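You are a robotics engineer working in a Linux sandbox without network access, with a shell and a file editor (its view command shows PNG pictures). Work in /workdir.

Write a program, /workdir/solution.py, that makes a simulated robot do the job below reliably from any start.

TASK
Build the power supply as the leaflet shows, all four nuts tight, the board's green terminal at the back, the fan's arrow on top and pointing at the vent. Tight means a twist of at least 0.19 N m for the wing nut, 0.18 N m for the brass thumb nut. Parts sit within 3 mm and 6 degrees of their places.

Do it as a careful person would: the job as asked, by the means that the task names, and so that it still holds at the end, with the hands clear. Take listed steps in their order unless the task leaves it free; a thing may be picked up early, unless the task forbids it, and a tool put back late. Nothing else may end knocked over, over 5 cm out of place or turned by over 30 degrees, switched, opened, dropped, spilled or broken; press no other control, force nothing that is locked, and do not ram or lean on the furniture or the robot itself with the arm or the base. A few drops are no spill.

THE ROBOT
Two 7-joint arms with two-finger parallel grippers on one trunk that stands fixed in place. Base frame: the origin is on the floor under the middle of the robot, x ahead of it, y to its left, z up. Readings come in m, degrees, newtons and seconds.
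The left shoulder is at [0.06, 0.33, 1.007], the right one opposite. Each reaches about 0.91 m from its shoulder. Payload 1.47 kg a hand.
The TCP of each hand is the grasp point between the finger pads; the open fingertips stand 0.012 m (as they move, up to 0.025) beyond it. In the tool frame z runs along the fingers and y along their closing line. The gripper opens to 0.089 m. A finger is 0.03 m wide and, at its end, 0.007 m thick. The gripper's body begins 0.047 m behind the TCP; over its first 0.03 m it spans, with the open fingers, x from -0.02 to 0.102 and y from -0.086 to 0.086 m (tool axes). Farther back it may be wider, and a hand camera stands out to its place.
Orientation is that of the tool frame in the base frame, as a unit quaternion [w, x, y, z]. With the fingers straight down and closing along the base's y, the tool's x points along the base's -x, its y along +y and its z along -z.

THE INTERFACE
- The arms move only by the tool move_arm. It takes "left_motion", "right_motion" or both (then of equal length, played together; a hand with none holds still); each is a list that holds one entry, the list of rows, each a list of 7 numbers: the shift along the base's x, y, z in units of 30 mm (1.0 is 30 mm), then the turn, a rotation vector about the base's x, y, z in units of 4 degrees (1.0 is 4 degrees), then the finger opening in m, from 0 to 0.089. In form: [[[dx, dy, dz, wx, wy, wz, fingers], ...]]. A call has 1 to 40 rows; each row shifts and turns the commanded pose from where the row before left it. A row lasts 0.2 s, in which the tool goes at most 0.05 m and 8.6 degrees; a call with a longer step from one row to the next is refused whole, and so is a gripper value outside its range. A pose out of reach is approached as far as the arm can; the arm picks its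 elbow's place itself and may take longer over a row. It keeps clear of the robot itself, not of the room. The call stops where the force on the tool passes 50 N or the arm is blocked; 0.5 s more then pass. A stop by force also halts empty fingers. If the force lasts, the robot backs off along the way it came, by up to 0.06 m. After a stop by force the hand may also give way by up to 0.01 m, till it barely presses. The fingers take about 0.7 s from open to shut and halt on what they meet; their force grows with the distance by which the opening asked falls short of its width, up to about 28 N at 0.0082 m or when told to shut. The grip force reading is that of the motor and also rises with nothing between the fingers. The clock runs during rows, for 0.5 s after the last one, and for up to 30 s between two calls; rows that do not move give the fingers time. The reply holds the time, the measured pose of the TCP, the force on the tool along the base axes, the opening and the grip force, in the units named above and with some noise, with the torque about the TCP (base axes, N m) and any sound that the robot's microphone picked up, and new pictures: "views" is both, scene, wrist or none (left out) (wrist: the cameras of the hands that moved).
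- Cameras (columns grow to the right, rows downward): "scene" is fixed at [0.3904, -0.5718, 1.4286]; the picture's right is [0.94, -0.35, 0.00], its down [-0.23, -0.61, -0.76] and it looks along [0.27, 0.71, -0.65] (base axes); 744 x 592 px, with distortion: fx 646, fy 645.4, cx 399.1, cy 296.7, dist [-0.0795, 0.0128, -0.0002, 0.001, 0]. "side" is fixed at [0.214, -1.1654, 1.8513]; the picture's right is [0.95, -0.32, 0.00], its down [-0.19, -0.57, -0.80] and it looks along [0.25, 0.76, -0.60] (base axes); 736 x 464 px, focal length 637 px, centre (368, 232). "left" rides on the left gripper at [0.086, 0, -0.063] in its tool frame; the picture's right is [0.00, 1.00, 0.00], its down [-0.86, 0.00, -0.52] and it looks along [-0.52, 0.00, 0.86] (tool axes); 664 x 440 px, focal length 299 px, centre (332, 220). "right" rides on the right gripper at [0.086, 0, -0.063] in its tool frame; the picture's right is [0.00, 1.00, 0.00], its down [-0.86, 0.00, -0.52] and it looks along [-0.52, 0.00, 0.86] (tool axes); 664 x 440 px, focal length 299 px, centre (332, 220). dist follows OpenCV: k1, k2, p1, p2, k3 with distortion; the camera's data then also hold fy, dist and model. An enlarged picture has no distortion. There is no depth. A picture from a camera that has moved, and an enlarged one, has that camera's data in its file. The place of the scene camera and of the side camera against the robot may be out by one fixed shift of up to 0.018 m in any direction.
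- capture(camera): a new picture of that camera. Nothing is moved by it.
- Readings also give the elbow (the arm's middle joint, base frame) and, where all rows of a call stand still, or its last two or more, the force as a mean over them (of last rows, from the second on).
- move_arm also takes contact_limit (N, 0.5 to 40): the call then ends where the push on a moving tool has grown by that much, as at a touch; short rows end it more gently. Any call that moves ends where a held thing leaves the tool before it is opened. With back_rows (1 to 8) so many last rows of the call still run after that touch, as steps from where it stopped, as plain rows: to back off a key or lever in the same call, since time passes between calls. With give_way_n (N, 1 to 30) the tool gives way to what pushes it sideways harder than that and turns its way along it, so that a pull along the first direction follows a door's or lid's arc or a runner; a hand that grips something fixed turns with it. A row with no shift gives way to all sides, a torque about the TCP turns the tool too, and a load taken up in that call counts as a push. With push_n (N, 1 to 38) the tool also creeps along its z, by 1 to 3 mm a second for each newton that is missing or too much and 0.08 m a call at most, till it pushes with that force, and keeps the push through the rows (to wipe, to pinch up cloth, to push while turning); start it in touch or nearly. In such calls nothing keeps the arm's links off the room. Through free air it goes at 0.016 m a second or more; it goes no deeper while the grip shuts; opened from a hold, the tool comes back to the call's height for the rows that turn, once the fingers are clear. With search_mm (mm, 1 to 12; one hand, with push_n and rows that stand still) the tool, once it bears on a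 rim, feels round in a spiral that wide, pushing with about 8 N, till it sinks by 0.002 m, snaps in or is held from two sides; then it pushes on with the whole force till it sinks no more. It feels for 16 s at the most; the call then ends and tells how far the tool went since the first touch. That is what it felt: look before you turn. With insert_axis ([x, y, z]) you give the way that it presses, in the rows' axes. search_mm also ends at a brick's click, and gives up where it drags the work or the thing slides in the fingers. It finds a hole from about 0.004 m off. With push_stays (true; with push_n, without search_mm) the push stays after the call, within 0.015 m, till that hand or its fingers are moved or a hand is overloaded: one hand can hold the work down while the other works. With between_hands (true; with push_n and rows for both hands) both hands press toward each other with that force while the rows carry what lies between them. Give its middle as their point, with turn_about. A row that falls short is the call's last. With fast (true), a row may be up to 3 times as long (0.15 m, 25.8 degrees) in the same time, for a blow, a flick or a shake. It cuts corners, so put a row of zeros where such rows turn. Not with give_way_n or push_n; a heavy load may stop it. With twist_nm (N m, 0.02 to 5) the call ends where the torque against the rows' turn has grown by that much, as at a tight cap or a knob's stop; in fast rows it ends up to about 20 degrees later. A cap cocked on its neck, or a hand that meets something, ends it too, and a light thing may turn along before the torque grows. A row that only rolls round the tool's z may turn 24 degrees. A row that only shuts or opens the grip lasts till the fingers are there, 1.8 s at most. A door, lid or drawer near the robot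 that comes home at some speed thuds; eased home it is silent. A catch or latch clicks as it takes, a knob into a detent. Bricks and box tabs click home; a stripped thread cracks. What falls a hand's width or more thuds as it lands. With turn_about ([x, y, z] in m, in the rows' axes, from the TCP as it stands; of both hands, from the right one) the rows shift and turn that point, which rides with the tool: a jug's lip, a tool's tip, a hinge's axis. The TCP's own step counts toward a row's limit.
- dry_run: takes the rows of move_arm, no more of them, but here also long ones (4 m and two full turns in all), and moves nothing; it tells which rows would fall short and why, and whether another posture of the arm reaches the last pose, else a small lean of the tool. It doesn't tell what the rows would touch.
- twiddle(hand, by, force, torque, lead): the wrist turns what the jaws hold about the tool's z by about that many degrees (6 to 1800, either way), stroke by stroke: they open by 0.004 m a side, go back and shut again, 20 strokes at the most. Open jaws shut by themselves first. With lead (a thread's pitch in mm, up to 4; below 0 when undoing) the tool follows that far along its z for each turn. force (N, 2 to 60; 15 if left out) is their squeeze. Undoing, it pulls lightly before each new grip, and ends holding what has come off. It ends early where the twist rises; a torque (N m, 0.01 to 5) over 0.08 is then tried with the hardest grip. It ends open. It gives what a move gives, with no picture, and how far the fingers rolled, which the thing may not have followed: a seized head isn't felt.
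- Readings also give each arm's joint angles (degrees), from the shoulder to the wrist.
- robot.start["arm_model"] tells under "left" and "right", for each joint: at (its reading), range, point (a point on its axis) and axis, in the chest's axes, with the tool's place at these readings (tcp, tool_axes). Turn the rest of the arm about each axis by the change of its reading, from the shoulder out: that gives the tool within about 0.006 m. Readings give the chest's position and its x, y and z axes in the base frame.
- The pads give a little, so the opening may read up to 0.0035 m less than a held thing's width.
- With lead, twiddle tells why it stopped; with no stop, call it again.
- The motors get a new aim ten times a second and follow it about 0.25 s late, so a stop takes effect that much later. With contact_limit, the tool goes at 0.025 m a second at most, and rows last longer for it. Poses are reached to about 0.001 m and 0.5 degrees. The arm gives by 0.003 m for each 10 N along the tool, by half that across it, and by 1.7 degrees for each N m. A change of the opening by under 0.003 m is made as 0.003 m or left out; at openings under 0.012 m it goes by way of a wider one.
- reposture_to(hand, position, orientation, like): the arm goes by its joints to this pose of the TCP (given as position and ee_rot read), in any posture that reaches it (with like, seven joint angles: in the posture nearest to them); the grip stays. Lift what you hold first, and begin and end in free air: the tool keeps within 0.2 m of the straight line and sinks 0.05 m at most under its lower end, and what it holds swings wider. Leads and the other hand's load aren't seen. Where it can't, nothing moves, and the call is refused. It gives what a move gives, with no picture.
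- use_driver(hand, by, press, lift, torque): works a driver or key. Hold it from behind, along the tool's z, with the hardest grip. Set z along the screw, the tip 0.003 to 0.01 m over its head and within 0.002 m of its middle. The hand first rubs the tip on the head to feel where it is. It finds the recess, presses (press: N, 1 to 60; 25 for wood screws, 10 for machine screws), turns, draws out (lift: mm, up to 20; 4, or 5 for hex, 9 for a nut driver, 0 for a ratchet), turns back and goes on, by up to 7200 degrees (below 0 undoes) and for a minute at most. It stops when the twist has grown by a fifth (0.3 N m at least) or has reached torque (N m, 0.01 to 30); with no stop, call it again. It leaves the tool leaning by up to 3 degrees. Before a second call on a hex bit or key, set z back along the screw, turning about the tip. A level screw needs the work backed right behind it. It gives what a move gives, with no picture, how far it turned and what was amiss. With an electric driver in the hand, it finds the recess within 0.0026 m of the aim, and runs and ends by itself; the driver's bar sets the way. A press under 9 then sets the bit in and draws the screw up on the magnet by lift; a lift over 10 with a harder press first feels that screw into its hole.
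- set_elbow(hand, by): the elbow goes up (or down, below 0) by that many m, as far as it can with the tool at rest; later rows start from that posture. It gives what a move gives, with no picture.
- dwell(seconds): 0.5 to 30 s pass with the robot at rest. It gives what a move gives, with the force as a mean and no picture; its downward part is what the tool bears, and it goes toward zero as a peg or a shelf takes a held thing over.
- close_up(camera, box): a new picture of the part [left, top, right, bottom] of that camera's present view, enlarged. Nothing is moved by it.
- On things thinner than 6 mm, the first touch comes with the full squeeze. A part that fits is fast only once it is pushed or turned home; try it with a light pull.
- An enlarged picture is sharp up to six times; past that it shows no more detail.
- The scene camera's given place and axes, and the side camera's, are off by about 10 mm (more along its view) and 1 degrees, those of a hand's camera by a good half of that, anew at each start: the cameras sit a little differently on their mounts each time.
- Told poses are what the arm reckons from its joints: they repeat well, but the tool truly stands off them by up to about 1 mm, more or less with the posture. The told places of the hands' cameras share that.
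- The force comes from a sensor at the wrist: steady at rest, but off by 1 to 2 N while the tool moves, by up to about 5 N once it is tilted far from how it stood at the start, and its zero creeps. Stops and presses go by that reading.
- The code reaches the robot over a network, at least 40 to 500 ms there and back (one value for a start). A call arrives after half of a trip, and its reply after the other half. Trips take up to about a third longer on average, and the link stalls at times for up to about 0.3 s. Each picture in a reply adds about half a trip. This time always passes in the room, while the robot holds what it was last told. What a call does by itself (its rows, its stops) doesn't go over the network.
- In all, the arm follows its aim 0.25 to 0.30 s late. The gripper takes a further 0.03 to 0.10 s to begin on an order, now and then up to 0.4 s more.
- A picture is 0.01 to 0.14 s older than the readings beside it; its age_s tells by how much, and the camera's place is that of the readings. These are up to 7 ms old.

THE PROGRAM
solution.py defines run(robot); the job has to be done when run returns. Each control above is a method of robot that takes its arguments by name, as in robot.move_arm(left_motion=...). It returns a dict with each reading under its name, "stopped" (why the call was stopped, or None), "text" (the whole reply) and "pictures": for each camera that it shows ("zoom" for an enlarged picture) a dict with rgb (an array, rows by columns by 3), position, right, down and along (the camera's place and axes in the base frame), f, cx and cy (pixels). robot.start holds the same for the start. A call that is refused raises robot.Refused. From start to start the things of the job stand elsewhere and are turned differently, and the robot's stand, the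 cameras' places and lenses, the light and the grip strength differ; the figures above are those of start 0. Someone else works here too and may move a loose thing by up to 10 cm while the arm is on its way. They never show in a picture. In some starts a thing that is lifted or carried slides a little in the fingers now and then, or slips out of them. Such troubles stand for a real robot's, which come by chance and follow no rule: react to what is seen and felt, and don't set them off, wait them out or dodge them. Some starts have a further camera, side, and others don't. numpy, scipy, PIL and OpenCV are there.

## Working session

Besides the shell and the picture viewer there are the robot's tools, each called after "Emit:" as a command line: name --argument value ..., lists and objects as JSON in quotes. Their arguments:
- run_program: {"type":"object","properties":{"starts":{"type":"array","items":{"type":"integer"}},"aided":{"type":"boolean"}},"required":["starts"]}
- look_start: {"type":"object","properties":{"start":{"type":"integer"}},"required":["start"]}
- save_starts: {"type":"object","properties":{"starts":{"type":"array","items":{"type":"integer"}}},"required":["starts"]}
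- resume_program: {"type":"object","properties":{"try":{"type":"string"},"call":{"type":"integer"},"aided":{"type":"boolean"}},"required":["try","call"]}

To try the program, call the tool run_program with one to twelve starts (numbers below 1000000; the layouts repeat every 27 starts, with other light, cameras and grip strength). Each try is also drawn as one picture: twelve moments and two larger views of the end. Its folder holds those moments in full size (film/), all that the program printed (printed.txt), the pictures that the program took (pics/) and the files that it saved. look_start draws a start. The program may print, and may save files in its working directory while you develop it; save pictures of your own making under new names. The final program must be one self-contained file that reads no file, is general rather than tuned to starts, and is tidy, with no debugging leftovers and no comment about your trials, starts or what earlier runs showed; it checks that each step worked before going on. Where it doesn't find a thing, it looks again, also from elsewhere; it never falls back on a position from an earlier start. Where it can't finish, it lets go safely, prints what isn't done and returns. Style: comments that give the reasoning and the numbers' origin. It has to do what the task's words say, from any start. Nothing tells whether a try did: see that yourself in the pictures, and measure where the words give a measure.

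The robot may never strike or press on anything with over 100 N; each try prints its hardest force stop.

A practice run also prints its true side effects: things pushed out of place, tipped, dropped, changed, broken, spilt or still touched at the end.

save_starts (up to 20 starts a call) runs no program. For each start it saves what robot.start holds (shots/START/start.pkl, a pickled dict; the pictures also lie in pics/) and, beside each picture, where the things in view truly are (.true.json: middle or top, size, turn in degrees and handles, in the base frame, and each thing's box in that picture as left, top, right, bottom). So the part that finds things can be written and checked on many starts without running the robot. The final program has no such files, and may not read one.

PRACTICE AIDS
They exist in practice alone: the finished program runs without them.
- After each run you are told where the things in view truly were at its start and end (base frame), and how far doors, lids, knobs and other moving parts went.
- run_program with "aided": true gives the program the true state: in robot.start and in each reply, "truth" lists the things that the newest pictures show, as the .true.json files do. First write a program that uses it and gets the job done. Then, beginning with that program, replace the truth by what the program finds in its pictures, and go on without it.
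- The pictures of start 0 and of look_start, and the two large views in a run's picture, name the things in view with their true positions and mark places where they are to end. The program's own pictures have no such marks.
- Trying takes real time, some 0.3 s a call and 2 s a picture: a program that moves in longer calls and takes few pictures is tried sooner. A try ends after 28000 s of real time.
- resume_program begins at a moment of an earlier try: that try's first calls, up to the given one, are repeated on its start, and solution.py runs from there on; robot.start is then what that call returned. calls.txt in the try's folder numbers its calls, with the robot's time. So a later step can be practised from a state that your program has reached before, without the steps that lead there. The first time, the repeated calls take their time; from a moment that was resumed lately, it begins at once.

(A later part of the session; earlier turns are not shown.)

Emit:
run_program --starts '[162,164,166,167,168,174,177,180,181,182,183,188]' --aided true

```text
start 162: the program ran to its end; ended at 1427 s after 890 calls; force stops 0; side effects: none; picture: runs/018_start162/film.png
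truly, at the start (base frame, m): rubber pad middle [0.574, 0.279, 0.764], turned -88.0 degrees; ring transformer middle [0.741, 0.262, 0.768], turned 4.0 degrees; steel clamp disc middle [0.664, 0.282, 0.764], turned -88.0 degrees; rubber pad middle [0.571, 0.379, 0.764], turned -88.0 degrees; ring transformer middle [0.782, 0.483, 0.765], turned -32.0 degrees; steel clamp disc middle [0.661, 0.382, 0.764], turned -88.0 degrees; nylon spacer middle [0.548, -0.141, 0.759], turned -112.0 degrees; nylon spacer middle [0.676, -0.206, 0.759], turned -12.0 degrees; nylon spacer middle [0.556, -0.186, 0.759], turned 16.0 degrees; nylon spacer middle [0.662, -0.25, 0.759], turned 39.0 degrees; rectifier board middle [0.732, -0.146, 0.78], turned -88.0 degrees; cooling fan middle [0.852, -0.191, 0.777], turned 79.0 degrees; wing nut middle [0.534, 0.21, 0.759], turned -118.0 degrees; wing nut middle [0.593, 0.101, 0.759], turned -81.0 degrees; brass thumb nut middle [0.542, 0.01, 0.759], turned 118.0 degrees; brass thumb nut middle [0.555, -0.058, 0.759], turned -3.0 degrees
truly, at the end (base frame, m): rubber pad middle [0.707, 0.168, 0.761], turned -135.0 degrees; ring transformer middle [0.707, 0.168, 0.779], turned -82.0 degrees; steel clamp disc middle [0.697, 0.193, 0.796], turned -105.0 degrees; rubber pad middle [0.709, 0.089, 0.761], turned -168.0 degrees; ring transformer middle [0.708, 0.09, 0.779], turned -154.0 degrees; steel clamp disc middle [0.708, 0.168, 0.798], turned -95.0 degrees; nylon spacer middle [0.758, -0.016, 0.767], turned -123.0 degrees; nylon spacer middle [0.664, 0.035, 0.767], turned 135.0 degrees; nylon spacer middle [0.756, 0.037, 0.767], turned 10.0 degrees; nylon spacer middle [0.666, -0.017, 0.767], turned -13.0 degrees; rectifier board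 middle [0.711, 0.01, 0.79], turned -89.0 degrees; cooling fan middle [0.855, -0.19, 0.776], turned 80.0 degrees; wing nut middle [0.534, 0.21, 0.759], turned -118.0 degrees; wing nut middle [0.593, 0.101, 0.759], turned -81.0 degrees; brass thumb nut middle [0.757, -0.015, 0.783], turned -172.0 degrees; brass thumb nut middle [0.664, 0.035, 0.783], turned 37.0 degrees
A setback: the transformer is not where it was.
A setback: the steel disc slipped out of the fingers.
Giving up: no steel disc could be brought to its place.
Not done: steel disc, wing nut, wing nut, fan.

start 164: the program ran to its end; ended at 1739 s after 958 calls; force stops 0; side effects: none; picture: runs/018_start164/film.png
truly, at the start (base frame, m): rubber pad middle [0.507, 0.207, 0.764], turned -87.0 degrees; ring transformer middle [0.589, 0.41, 0.765], turned 27.0 degrees; steel clamp disc middle [0.597, 0.212, 0.764], turned -87.0 degrees; rubber pad middle [0.501, 0.306, 0.764], turned -87.0 degrees; ring transformer middle [0.728, 0.208, 0.768], turned -118.0 degrees; steel clamp disc middle [0.591, 0.312, 0.764], turned -87.0 degrees; nylon spacer middle [0.664, -0.293, 0.759], turned 33.0 degrees; nylon spacer middle [0.452, -0.363, 0.747], turned 146.0 degrees; nylon spacer middle [0.768, -0.32, 0.759], turned -146.0 degrees; nylon spacer middle [0.541, -0.178, 0.759], turned 135.0 degrees; rectifier board middle [0.677, -0.214, 0.78], turned -87.0 degrees; cooling fan middle [0.708, -0.344, 0.782], turned 158.0 degrees; wing nut middle [0.519, 0.136, 0.759], turned 130.0 degrees; wing nut middle [0.453, 0.115, 0.759], turned -106.0 degrees; brass thumb nut middle [0.439, -0.049, 0.747], turned 51.0 degrees; brass thumb nut middle [0.516, -0.123, 0.759], turned -136.0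 degrees
truly, at the end (base frame, m): rubber pad middle [0.644, 0.1, 0.761], turned -97.0 degrees; ring transformer middle [0.648, 0.022, 0.779], turned -111.0 degrees; steel clamp disc middle [0.644, 0.1, 0.796], turned -92.0 degrees; rubber pad middle [0.648, 0.021, 0.761], turned -106.0 degrees; ring transformer middle [0.644, 0.099, 0.779], turned -163.0 degrees; steel clamp disc middle [0.648, 0.022, 0.796], turned -116.0 degrees; nylon spacer middle [0.699, -0.082, 0.767], turned 4.0 degrees; nylon spacer middle [0.606, -0.086, 0.767], turned -125.0 degrees; nylon spacer middle [0.696, -0.029, 0.767], turned -89.0 degrees; nylon spacer middle [0.605, -0.034, 0.767], turned -160.0 degrees; rectifier board middle [0.651, -0.058, 0.79], turned -87.0 degrees; cooling fan middle [0.656, -0.127, 0.79], turned -87.0 degrees; wing nut middle [0.643, 0.1, 0.806], turned -14.0 degrees; wing nut middle [0.647, 0.022, 0.806], turned 152.0 degrees; brass thumb nut middle [0.604, -0.035, 0.783], turned 29.0 degrees; brass thumb nut middle [0.699, -0.082, 0.783], turned -166.0 degrees
A setback: a move was refused: row 1 steps farther than a row can; nothing moved.
The power supply is built.

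start 166: the program ran to its end; ended at 1793 s after 1033 calls; force stops 0; side effects: none; picture: runs/018_start166/film.png
truly, at the start (base frame, m): rubber pad middle [0.574, 0.34, 0.764], turned -85.0 degrees; ring transformer middle [0.805, 0.397, 0.768], turned 173.0 degrees; steel clamp disc middle [0.664, 0.347, 0.764], turned -85.0 degrees; rubber pad middle [0.566, 0.44, 0.764], turned -85.0 degrees; ring transformer middle [0.675, 0.551, 0.764], turned 65.0 degrees; steel clamp disc middle [0.656, 0.447, 0.764], turned -85.0 degrees; nylon spacer middle [0.56, 0.217, 0.759], turned 112.0 degrees; nylon spacer middle [0.627, 0.055, 0.759], turned 4.0 degrees; nylon spacer middle [0.828, 0.089, 0.759], turned -144.0 degrees; nylon spacer middle [0.643, -0.185, 0.759], turned 129.0 degrees; rectifier board middle [0.753, -0.077, 0.78], turned -85.0 degrees; cooling fan middle [0.821, -0.191, 0.782], turned 29.0 degrees; wing nut middle [0.51, 0.202, 0.749], turned 55.0 degrees; wing nut middle [0.606, 0.184, 0.759], turned -31.0 degrees; brass thumb nut middle [0.546, 0.107, 0.759], turned -68.0 degrees; brass thumb nut middle [0.56, -0.056, 0.759], turned 42.0 degrees
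truly, at the end (base frame, m): rubber pad middle [0.712, 0.236, 0.761], turned -155.0 degrees; ring transformer middle [0.712, 0.237, 0.779], turned 88.0 degrees; steel clamp disc middle [0.711, 0.236, 0.796], turned -76.0 degrees; rubber pad middle [0.719, 0.158, 0.761], turned -60.0 degrees; ring transformer middle [0.719, 0.159, 0.779], turned -74.0 degrees; steel clamp disc middle [0.72, 0.159, 0.796], turned -142.0 degrees; nylon spacer middle [0.769, 0.109, 0.767], turned 81.0 degrees; nylon spacer middle [0.774, 0.057, 0.767], turned -15.0 degrees; nylon spacer middle [0.682, 0.049, 0.767], turned -150.0 degrees; rectifier board middle [0.725, 0.079, 0.79], turned -85.0 degrees; cooling fan middle [0.731, 0.009, 0.79], turned -85.0 degrees; wing nut middle [0.719, 0.158, 0.806], turned -179.0 degrees; wing nut middle [0.712, 0.236, 0.806], turned 154.0 degrees; brass thumb nut middle [0.774, 0.057, 0.783], turned -93.0 degrees; brass thumb nut middle [0.678, 0.101, 0.783], turned 66.0 degrees
A setback: the thumb nut is not where it was.
A setback: the fingers missed the wing nut.
The power supply is built.

start 167: the program ran to its end; ended at 2163 s after 1141 calls; force stops 0; side effects: none; picture: runs/018_start167/film.png
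truly, at the start (base frame, m): rubber pad middle [0.591, 0.33, 0.764], turned -86.0 degrees; ring transformer middle [0.754, 0.362, 0.768], turned 91.0 degrees; steel clamp disc middle [0.681, 0.337, 0.764], turned -86.0 degrees; rubber pad middle [0.584, 0.43, 0.764], turned -86.0 degrees; ring transformer middle [0.806, 0.48, 0.768], turned -113.0 degrees; steel clamp disc middle [0.674, 0.436, 0.764], turned -86.0 degrees; nylon spacer middle [0.613, -0.271, 0.759], turned -86.0 degrees; nylon spacer middle [0.568, -0.133, 0.759], turned 139.0 degrees; nylon spacer middle [0.834, -0.193, 0.759], turned -106.0 degrees; nylon spacer middle [0.658, -0.09, 0.759], turned 68.0 degrees; rectifier board middle [0.766, -0.088, 0.78], turned -86.0 degrees; cooling fan middle [0.764, -0.24, 0.782], turned 69.0 degrees; wing nut middle [0.518, 0.282, 0.749], turned 80.0 degrees; wing nut middle [0.522, 0.143, 0.748], turned 48.0 degrees; brass thumb nut middle [0.543, 0.094, 0.759], turned -50.0 degrees; brass thumb nut middle [0.544, 0.027, 0.759], turned -169.0 degrees
truly, at the end (base frame, m): rubber pad middle [0.729, 0.224, 0.761], turned -125.0 degrees; ring transformer middle [0.729, 0.226, 0.779], turned 30.0 degrees; steel clamp disc middle [0.729, 0.225, 0.796], turned -120.0 degrees; rubber pad middle [0.734, 0.146, 0.761], turned -161.0 degrees; ring transformer middle [0.734, 0.146, 0.779], turned -163.0 degrees; steel clamp disc middle [0.735, 0.147, 0.796], turned -115.0 degrees; nylon spacer middle [0.695, 0.039, 0.767], turned -96.0 degrees; nylon spacer middle [0.784, 0.097, 0.767], turned 130.0 degrees; nylon spacer middle [0.692, 0.09, 0.767], turned -120.0 degrees; nylon spacer middle [0.788, 0.045, 0.767], turned 49.0 degrees; rectifier board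 middle [0.74, 0.067, 0.79], turned -86.0 degrees; cooling fan middle [0.764, -0.24, 0.782], turned 69.0 degrees; wing nut middle [0.568, 0.012, 0.758], turned -156.0 degrees; wing nut middle [0.729, 0.225, 0.806], turned -166.0 degrees; brass thumb nut middle [0.787, 0.044, 0.783], turned 5.0 degrees; brass thumb nut middle [0.692, 0.09, 0.783], turned -176.0 degrees
A setback: the spacer slipped out of the fingers.
A setback: the fingers missed the wing nut.
Giving up: no wing nut could be brought to its place.
Not done: wing nut, fan.

start 168: the program ran to its end; ended at 1482 s after 922 calls; force stops 0; side effects: none; picture: runs/018_start168/film.png
truly, at the start (base frame, m): rubber pad middle [0.499, 0.463, 0.764], turned -77.0 degrees; ring transformer middle [0.679, 0.516, 0.768], turned 95.0 degrees; steel clamp disc middle [0.587, 0.482, 0.764], turned -77.0 degrees; rubber pad middle [0.478, 0.56, 0.764], turned -77.0 degrees; ring transformer middle [0.718, 0.636, 0.765], turned -171.0 degrees; steel clamp disc middle [0.566, 0.58, 0.764], turned -77.0 degrees; nylon spacer middle [0.681, -0.098, 0.759], turned 166.0 degrees; nylon spacer middle [0.502, 0.225, 0.759], turned -158.0 degrees; nylon spacer middle [0.504, 0.051, 0.746], turned -79.0 degrees; nylon spacer middle [0.667, -0.035, 0.759], turned -50.0 degrees; rectifier board middle [0.734, 0.074, 0.78], turned -77.0 degrees; cooling fan middle [0.789, 0.004, 0.782], turned 153.0 degrees; wing nut middle [0.459, 0.367, 0.759], turned 21.0 degrees; wing nut middle [0.493, 0.3, 0.759], turned -67.0 degrees; brass thumb nut middle [0.574, 0.2, 0.759], turned -145.0 degrees; brass thumb nut middle [0.575, 0.11, 0.759], turned -173.0 degrees
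truly, at the end (base frame, m): rubber pad middle [0.653, 0.38, 0.761], turned -151.0 degrees; ring transformer middle [0.654, 0.38, 0.779], turned 31.0 degrees; steel clamp disc middle [0.653, 0.38, 0.796], turned -100.0 degrees; rubber pad middle [0.669, 0.304, 0.761], turned -141.0 degrees; ring transformer middle [0.67, 0.303, 0.779], turned 124.0 degrees; steel clamp disc middle [0.671, 0.304, 0.796], turned -101.0 degrees; nylon spacer middle [0.647, 0.189, 0.767], turned 170.0 degrees; nylon spacer middle [0.737, 0.21, 0.767], turned 114.0 degrees; nylon spacer middle [0.726, 0.261, 0.767], turned -142.0 degrees; nylon spacer middle [0.637, 0.241, 0.767], turned -24.0 degrees; rectifier board middle [0.688, 0.226, 0.79], turned -77.0 degrees; cooling fan middle [0.703, 0.157, 0.79], turned -77.0 degrees; wing nut middle [0.67, 0.303, 0.806], turned 176.0 degrees; wing nut middle [0.653, 0.38, 0.806], turned 175.0 degrees; brass thumb nut middle [0.737, 0.21, 0.783], turned -153.0 degrees; brass thumb nut middle [0.636, 0.241, 0.783], turned -152.0 degrees
The power supply is built.

start 174: the program ran to its end; ended at 1598 s after 904 calls; force stops 0; side effects: none; picture: runs/018_start174/film.png
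truly, at the start (base frame, m): rubber pad middle [0.473, 0.384, 0.764], turned -84.0 degrees; ring transformer middle [0.657, 0.403, 0.768], turned -84.0 degrees; steel clamp disc middle [0.563, 0.393, 0.764], turned -84.0 degrees; rubber pad middle [0.463, 0.483, 0.764], turned -84.0 degrees; ring transformer middle [0.643, 0.522, 0.768], turned 72.0 degrees; steel clamp disc middle [0.553, 0.492, 0.764], turned -84.0 degrees; nylon spacer middle [0.729, 0.166, 0.759], turned 102.0 degrees; nylon spacer middle [0.58, -0.194, 0.759], turned 172.0 degrees; nylon spacer middle [0.463, -0.098, 0.759], turned 100.0 degrees; nylon spacer middle [0.512, -0.261, 0.747], turned 167.0 degrees; rectifier board middle [0.662, -0.029, 0.78], turned -84.0 degrees; cooling fan middle [0.736, -0.108, 0.782], turned 176.0 degrees; wing nut middle [0.398, 0.314, 0.747], turned -115.0 degrees; wing nut middle [0.458, 0.249, 0.759], turned -21.0 degrees; brass thumb nut middle [0.446, 0.136, 0.759], turned -14.0 degrees; brass thumb nut middle [0.494, 0.098, 0.759], turned 6.0 degrees
truly, at the end (base frame, m): rubber pad middle [0.617, 0.283, 0.761], turned -99.0 degrees; ring transformer middle [0.616, 0.283, 0.779], turned -139.0 degrees; steel clamp disc middle [0.617, 0.283, 0.796], turned -66.0 degrees; rubber pad middle [0.623, 0.205, 0.761], turned 156.0 degrees; ring transformer middle [0.622, 0.205, 0.779], turned -28.0 degrees; steel clamp disc middle [0.623, 0.205, 0.796], turned -92.0 degrees; nylon spacer middle [0.581, 0.148, 0.767], turned 13.0 degrees; nylon spacer middle [0.672, 0.155, 0.767], turned -145.0 degrees; nylon spacer middle [0.677, 0.103, 0.767], turned 67.0 degrees; nylon spacer middle [0.586, 0.096, 0.767], turned -62.0 degrees; rectifier board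 middle [0.629, 0.126, 0.79], turned -86.0 degrees; cooling fan middle [0.636, 0.055, 0.79], turned -85.0 degrees; wing nut middle [0.622, 0.205, 0.806], turned -162.0 degrees; wing nut middle [0.616, 0.283, 0.806], turned 0.0 degrees; brass thumb nut middle [0.581, 0.147, 0.783], turned 29.0 degrees; brass thumb nut middle [0.677, 0.103, 0.783], turned 2.0 degrees
The power supply is built.

start 177: the program ran to its end; ended at 2228 s after 1110 calls; force stops 0; side effects: none; picture: runs/018_start177/film.png
truly, at the start (base frame, m): rubber pad middle [0.471, 0.464, 0.764], turned -75.0 degrees; ring transformer middle [0.649, 0.497, 0.768], turned 68.0 degrees; steel clamp disc middle [0.558, 0.487, 0.764], turned -75.0 degrees; rubber pad middle [0.445, 0.56, 0.764], turned -75.0 degrees; ring transformer middle [0.617, 0.628, 0.768], turned 47.0 degrees; steel clamp disc middle [0.532, 0.583, 0.764], turned -75.0 degrees; nylon spacer middle [0.783, -0.049, 0.759], turned 19.0 degrees; nylon spacer middle [0.755, 0.033, 0.759], turned 31.0 degrees; nylon spacer middle [0.645, -0.008, 0.759], turned -175.0 degrees; nylon spacer middle [0.516, -0.009, 0.747], turned 41.0 degrees; rectifier board middle [0.722, 0.086, 0.78], turned -75.0 degrees; cooling fan middle [0.704, 0.001, 0.782], turned -47.0 degrees; wing nut middle [0.422, 0.355, 0.749], turned 81.0 degrees; wing nut middle [0.483, 0.31, 0.759], turned 159.0 degrees; brass thumb nut middle [0.468, 0.164, 0.751], turned -10.0 degrees; brass thumb nut middle [0.503, 0.123, 0.759], turned 80.0 degrees
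truly, at the end (base frame, m): rubber pad middle [0.627, 0.386, 0.761], turned -166.0 degrees; ring transformer middle [0.626, 0.387, 0.779], turned -3.0 degrees; steel clamp disc middle [0.627, 0.386, 0.796], turned -131.0 degrees; rubber pad middle [0.646, 0.311, 0.761], turned 177.0 degrees; ring transformer middle [0.646, 0.311, 0.779], turned -50.0 degrees; steel clamp disc middle [0.647, 0.311, 0.796], turned -104.0 degrees; nylon spacer middle [0.628, 0.197, 0.767], turned -15.0 degrees; nylon spacer middle [0.615, 0.247, 0.767], turned 14.0 degrees; nylon spacer middle [0.718, 0.221, 0.767], turned -160.0 degrees; nylon spacer middle [0.705, 0.271, 0.767], turned 48.0 degrees; rectifier board middle [0.667, 0.234, 0.79], turned -75.0 degrees; cooling fan middle [0.704, 0.001, 0.782], turned -47.0 degrees; wing nut middle [0.552, 0.005, 0.758], turned 174.0 degrees; wing nut middle [0.626, 0.386, 0.806], turned -145.0 degrees; brass thumb nut middle [0.615, 0.247, 0.783], turned -25.0 degrees; brass thumb nut middle [0.718, 0.22, 0.783], turned 133.0 degrees
Giving up: no wing nut could be brought to its place.
Not done: wing nut, fan.

start 180: the program ran to its end; ended at 1903 s after 950 calls; force stops 0; side effects: none; picture: runs/018_start180/film.png
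truly, at the start (base frame, m): rubber pad middle [0.61, 0.152, 0.764], turned -92.0 degrees; ring transformer middle [0.706, 0.35, 0.764], turned 130.0 degrees; steel clamp disc middle [0.7, 0.148, 0.764], turned -92.0 degrees; rubber pad middle [0.615, 0.252, 0.764], turned -92.0 degrees; ring transformer middle [0.85, 0.224, 0.768], turned -148.0 degrees; steel clamp disc middle [0.705, 0.248, 0.764], turned -92.0 degrees; nylon spacer middle [0.539, 0.004, 0.759], turned 129.0 degrees; nylon spacer middle [0.6, -0.395, 0.759], turned -45.0 degrees; nylon spacer middle [0.615, -0.324, 0.759], turned -39.0 degrees; nylon spacer middle [0.544, -0.139, 0.759], turned 135.0 degrees; rectifier board middle [0.737, -0.284, 0.78], turned -92.0 degrees; cooling fan middle [0.711, -0.455, 0.782], turned -171.0 degrees; wing nut middle [0.595, 0.092, 0.759], turned 141.0 degrees; wing nut middle [0.594, -0.008, 0.761], turned -2.0 degrees; brass thumb nut middle [0.55, -0.087, 0.759], turned 50.0 degrees; brass thumb nut middle [0.538, -0.21, 0.759], turned -108.0 degrees
truly, at the end (base frame, m): rubber pad middle [0.735, 0.031, 0.761], turned -124.0 degrees; ring transformer middle [0.732, -0.046, 0.779], turned 1.0 degrees; steel clamp disc middle [0.734, 0.031, 0.796], turned -99.0 degrees; rubber pad middle [0.731, -0.047, 0.761], turned 180.0 degrees; ring transformer middle [0.734, 0.031, 0.779], turned 160.0 degrees; steel clamp disc middle [0.732, -0.047, 0.796], turned -151.0 degrees; nylon spacer middle [0.774, -0.155, 0.767], turned 101.0 degrees; nylon spacer middle [0.683, -0.151, 0.767], turned 60.0 degrees; nylon spacer middle [0.776, -0.103, 0.767], turned -27.0 degrees; nylon spacer middle [0.684, -0.098, 0.767], turned -127.0 degrees; rectifier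 board middle [0.729, -0.127, 0.79], turned -92.0 degrees; cooling fan middle [0.726, -0.196, 0.79], turned -92.0 degrees; wing nut middle [0.732, -0.047, 0.806], turned 30.0 degrees; wing nut middle [0.735, 0.031, 0.806], turned -18.0 degrees; brass thumb nut middle [0.774, -0.154, 0.783], turned 36.0 degrees; brass thumb nut middle [0.684, -0.099, 0.783], turned -152.0 degrees
A setback: the spacer is not where it was.
The power supply is built.

start 181: the program ran to its end; ended at 1822 s after 1108 calls; force stops 0; side effects: none; picture: runs/018_start181/film.png
truly, at the start (base frame, m): rubber pad middle [0.539, 0.278, 0.764], turned -85.0 degrees; ring transformer middle [0.735, 0.31, 0.768], turned 21.0 degrees; steel clamp disc middle [0.628, 0.287, 0.764], turned -85.0 degrees; rubber pad middle [0.529, 0.378, 0.764], turned -85.0 degrees; ring transformer middle [0.717, 0.442, 0.768], turned 104.0 degrees; steel clamp disc middle [0.619, 0.386, 0.764], turned -85.0 degrees; nylon spacer middle [0.617, -0.259, 0.759], turned 20.0 degrees; nylon spacer middle [0.478, -0.212, 0.747], turned 159.0 degrees; nylon spacer middle [0.638, -0.095, 0.759], turned 106.0 degrees; nylon spacer middle [0.7, -0.298, 0.759], turned 4.0 degrees; rectifier board middle [0.724, -0.136, 0.78], turned -85.0 degrees; cooling fan middle [0.758, -0.235, 0.782], turned 6.0 degrees; wing nut middle [0.577, 0.179, 0.759], turned -81.0 degrees; wing nut middle [0.491, 0.112, 0.759], turned 33.0 degrees; brass thumb nut middle [0.477, 0.032, 0.752], turned -89.0 degrees; brass thumb nut middle [0.567, -0.072, 0.759], turned 92.0 degrees
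truly, at the end (base frame, m): rubber pad middle [0.678, 0.179, 0.761], turned -104.0 degrees; ring transformer middle [0.678, 0.179, 0.779], turned -45.0 degrees; steel clamp disc middle [0.679, 0.178, 0.796], turned -141.0 degrees; rubber pad middle [0.688, 0.101, 0.761], turned 177.0 degrees; ring transformer middle [0.688, 0.1, 0.779], turned 46.0 degrees; steel clamp disc middle [0.688, 0.102, 0.796], turned -138.0 degrees; nylon spacer middle [0.647, 0.042, 0.767], turned 27.0 degrees; nylon spacer middle [0.739, 0.053, 0.767], turned -160.0 degrees; nylon spacer middle [0.744, 0.001, 0.767], turned -2.0 degrees; nylon spacer middle [0.653, -0.009, 0.767], turned -3.0 degrees; rectifier board middle [0.696, 0.022, 0.79], turned -84.0 degrees; cooling fan middle [0.704, -0.048, 0.79], turned -83.0 degrees; wing nut middle [0.679, 0.178, 0.806], turned 168.0 degrees; wing nut middle [0.687, 0.101, 0.806], turned 179.0 degrees; brass thumb nut middle [0.647, 0.042, 0.783], turned -129.0 degrees; brass thumb nut middle [0.744, 0.0, 0.783], turned 161.0 degrees
A setback: the spacer is not where it was.
A setback: the board slipped out of the fingers.
The power supply is built.

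start 182: the program ran to its end; ended at 1899 s after 1082 calls; force stops 0; side effects: none; picture: runs/018_start182/film.png
truly, at the start (base frame, m): rubber pad middle [0.533, 0.059, 0.764], turned -102.0 degrees; ring transformer middle [0.756, 0.085, 0.768], turned 25.0 degrees; steel clamp disc middle [0.621, 0.04, 0.764], turned -102.0 degrees; rubber pad middle [0.554, 0.157, 0.764], turned -102.0 degrees; ring transformer middle [0.721, 0.225, 0.764], turned -64.0 degrees; steel clamp disc middle [0.642, 0.138, 0.764], turned -102.0 degrees; nylon spacer middle [0.45, -0.124, 0.759], turned -174.0 degrees; nylon spacer middle [0.5, -0.464, 0.759], turned -64.0 degrees; nylon spacer middle [0.372, -0.549, 0.746], turned -15.0 degrees; nylon spacer middle [0.576, -0.459, 0.759], turned 36.0 degrees; rectifier board middle [0.585, -0.392, 0.78], turned -102.0 degrees; cooling fan middle [0.587, -0.53, 0.782], turned -75.0 degrees; wing nut middle [0.435, -0.032, 0.749], turned 25.0 degrees; wing nut middle [0.463, -0.087, 0.759], turned 145.0 degrees; brass thumb nut middle [0.393, -0.209, 0.751], turned 76.0 degrees; brass thumb nut middle [0.393, -0.317, 0.759], turned 179.0 degrees
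truly, at the end (base frame, m): rubber pad middle [0.636, -0.082, 0.761], turned -88.0 degrees; ring transformer middle [0.635, -0.08, 0.779], turned -65.0 degrees; steel clamp disc middle [0.636, -0.081, 0.796], turned -151.0 degrees; rubber pad middle [0.619, -0.158, 0.761], turned -127.0 degrees; ring transformer middle [0.619, -0.157, 0.779], turned 167.0 degrees; steel clamp disc middle [0.62, -0.156, 0.796], turned -132.0 degrees; nylon spacer middle [0.642, -0.271, 0.767], turned -75.0 degrees; nylon spacer middle [0.653, -0.219, 0.767], turned 42.0 degrees; nylon spacer middle [0.552, -0.251, 0.767], turned -16.0 degrees; nylon spacer middle [0.563, -0.2, 0.767], turned 87.0 degrees; rectifier board middle [0.602, -0.235, 0.79], turned -102.0 degrees; cooling fan middle [0.587, -0.53, 0.782], turned -75.0 degrees; wing nut middle [0.468, -0.026, 0.759], turned 2.0 degrees; wing nut middle [0.635, -0.081, 0.806], turned 13.0 degrees; brass thumb nut middle [0.642, -0.27, 0.783], turned 51.0 degrees; brass thumb nut middle [0.563, -0.2, 0.783], turned -177.0 degrees
Giving up: no wing nut could be brought to its place.
Not done: wing nut, fan.

start 183: the program ran to its end; ended at 1584 s after 936 calls; force stops 0; side effects: none; picture: runs/018_start183/film.png
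truly, at the start (base frame, m): rubber pad middle [0.483, 0.338, 0.764], turned -76.0 degrees; ring transformer middle [0.626, 0.581, 0.764], turned -60.0 degrees; steel clamp disc middle [0.57, 0.359, 0.764], turned -76.0 degrees; rubber pad middle [0.459, 0.435, 0.764], turned -76.0 degrees; ring transformer middle [0.661, 0.416, 0.768], turned 103.0 degrees; steel clamp disc middle [0.546, 0.456, 0.764], turned -76.0 degrees; nylon spacer middle [0.52, -0.244, 0.747], turned 98.0 degrees; nylon spacer middle [0.554, -0.113, 0.759], turned 159.0 degrees; nylon spacer middle [0.829, -0.034, 0.747], turned -6.0 degrees; nylon spacer middle [0.632, -0.039, 0.759], turned -41.0 degrees; rectifier board middle [0.726, -0.045, 0.78], turned -76.0 degrees; cooling fan middle [0.83, -0.086, 0.782], turned 105.0 degrees; wing nut middle [0.47, 0.265, 0.759], turned 13.0 degrees; wing nut middle [0.45, 0.208, 0.759], turned -82.0 degrees; brass thumb nut middle [0.535, 0.083, 0.759], turned -76.0 degrees; brass thumb nut middle [0.591, -0.027, 0.759], turned -79.0 degrees
truly, at the end (base frame, m): rubber pad middle [0.636, 0.259, 0.761], turned -78.0 degrees; ring transformer middle [0.654, 0.184, 0.779], turned 148.0 degrees; steel clamp disc middle [0.636, 0.259, 0.796], turned -99.0 degrees; rubber pad middle [0.654, 0.182, 0.761], turned -108.0 degrees; ring transformer middle [0.636, 0.259, 0.779], turned 77.0 degrees; steel clamp disc middle [0.655, 0.183, 0.796], turned -98.0 degrees; nylon spacer middle [0.635, 0.07, 0.767], turned -136.0 degrees; nylon spacer middle [0.623, 0.12, 0.767], turned -158.0 degrees; nylon spacer middle [0.712, 0.142, 0.767], turned 8.0 degrees; nylon spacer middle [0.724, 0.092, 0.767], turned -148.0 degrees; rectifier board middle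 [0.674, 0.106, 0.79], turned -77.0 degrees; cooling fan middle [0.691, 0.038, 0.79], turned -76.0 degrees; wing nut middle [0.636, 0.259, 0.806], turned 177.0 degrees; wing nut middle [0.655, 0.183, 0.806], turned -171.0 degrees; brass thumb nut middle [0.725, 0.091, 0.783], turned -35.0 degrees; brass thumb nut middle [0.623, 0.12, 0.783], turned -86.0 degrees
A setback: the spacer slipped out of the fingers.
A setback: the wing nut is not where it was.
The power supply is built.

start 188: the program ran to its end; ended at 1996 s after 1250 calls; force stops 0; side effects: none; picture: runs/018_start188/film.png
truly, at the start (base frame, m): rubber pad middle [0.582, 0.19, 0.764], turned -103.0 degrees; ring transformer middle [0.79, 0.341, 0.766], turned -170.0 degrees; steel clamp disc middle [0.669, 0.17, 0.764], turned -103.0 degrees; rubber pad middle [0.603, 0.288, 0.764], turned -103.0 degrees; ring transformer middle [0.815, 0.169, 0.768], turned 170.0 degrees; steel clamp disc middle [0.691, 0.268, 0.764], turned -103.0 degrees; nylon spacer middle [0.576, -0.356, 0.759], turned 141.0 degrees; nylon spacer middle [0.5, -0.124, 0.759], turned 95.0 degrees; nylon spacer middle [0.44, -0.132, 0.759], turned 8.0 degrees; nylon spacer middle [0.659, -0.39, 0.759], turned 153.0 degrees; rectifier board middle [0.629, -0.261, 0.78], turned -103.0 degrees; cooling fan middle [0.72, -0.361, 0.779], turned 99.0 degrees; wing nut middle [0.487, 0.135, 0.751], turned -58.0 degrees; wing nut middle [0.521, 0.055, 0.759], turned -79.0 degrees; brass thumb nut middle [0.464, -0.021, 0.759], turned -177.0 degrees; brass thumb nut middle [0.435, -0.188, 0.759], turned 99.0 degrees
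truly, at the end (base frame, m): rubber pad middle [0.683, 0.049, 0.761], turned -131.0 degrees; ring transformer middle [0.666, -0.027, 0.779], turned 62.0 degrees; steel clamp disc middle [0.684, 0.049, 0.796], turned -147.0 degrees; rubber pad middle [0.666, -0.027, 0.761], turned 177.0 degrees; ring transformer middle [0.683, 0.05, 0.779], turned 96.0 degrees; steel clamp disc middle [0.725, 0.192, 0.753], turned -119.0 degrees; nylon spacer middle [0.687, -0.14, 0.767], turned 115.0 degrees; nylon spacer middle [0.598, -0.12, 0.767], turned -82.0 degrees; nylon spacer middle [0.699, -0.09, 0.767], turned -154.0 degrees; rectifier board middle [0.649, -0.105, 0.79], turned -103.0 degrees; cooling fan middle [0.733, -0.365, 0.776], turned 104.0 degrees; wing nut middle [0.483, 0.132, 0.746], turned -67.0 degrees; wing nut middle [0.521, 0.053, 0.759], turned -79.0 degrees; brass thumb nut middle [0.688, -0.141, 0.783], turned 121.0 degrees; brass thumb nut middle [0.61, -0.07, 0.783], turned 143.0 degrees
A setback: the spacer slipped out of the fingers.
A setback: the thumb nut slipped out of the fingers.
A setback: the fingers missed the steel disc.
A setback: the steel disc is not where it was.
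A setback: the fingers missed the steel disc.
A setback: the fingers missed the steel disc.
A setback: the fingers missed the steel disc.
A setback: the fingers missed the steel disc.
A setback: the fingers missed the steel disc.
A setback: the fingers missed the steel disc.
A setback: the fingers missed the steel disc.
A setback: the fingers missed the steel disc.
A setback: the fingers missed the steel disc.
A setback: the fingers missed the steel disc.
A setback: the fingers missed the steel disc.
A setback: the fingers missed the steel disc.
A setback: the fingers missed the steel disc.
Giving up: no steel disc could be brought to its place.
Not done: steel disc, wing nut, wing nut, fan.
```

```bash
cd /workdir; ls runs | tail -14; wc -l src/*.py
```

```text
017_start160
017_start24
018_start162
018_start164
018_start166
018_start167
018_start168
018_start174
018_start177
018_start180
018_start181
018_start182
018_start183
018_start188
   127 src/a_geometry.py
   109 src/b_models.py
   231 src/c_vision.py
   221 src/d_arm.py
   135 src/e_kinds.py
   253 src/f_bench.py
   219 src/g_plan.py
   219 src/h_crew.py
   246 src/i_fitter.py
   158 src/j_screw.py
    25 src/k_run.py
  1943 total
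```

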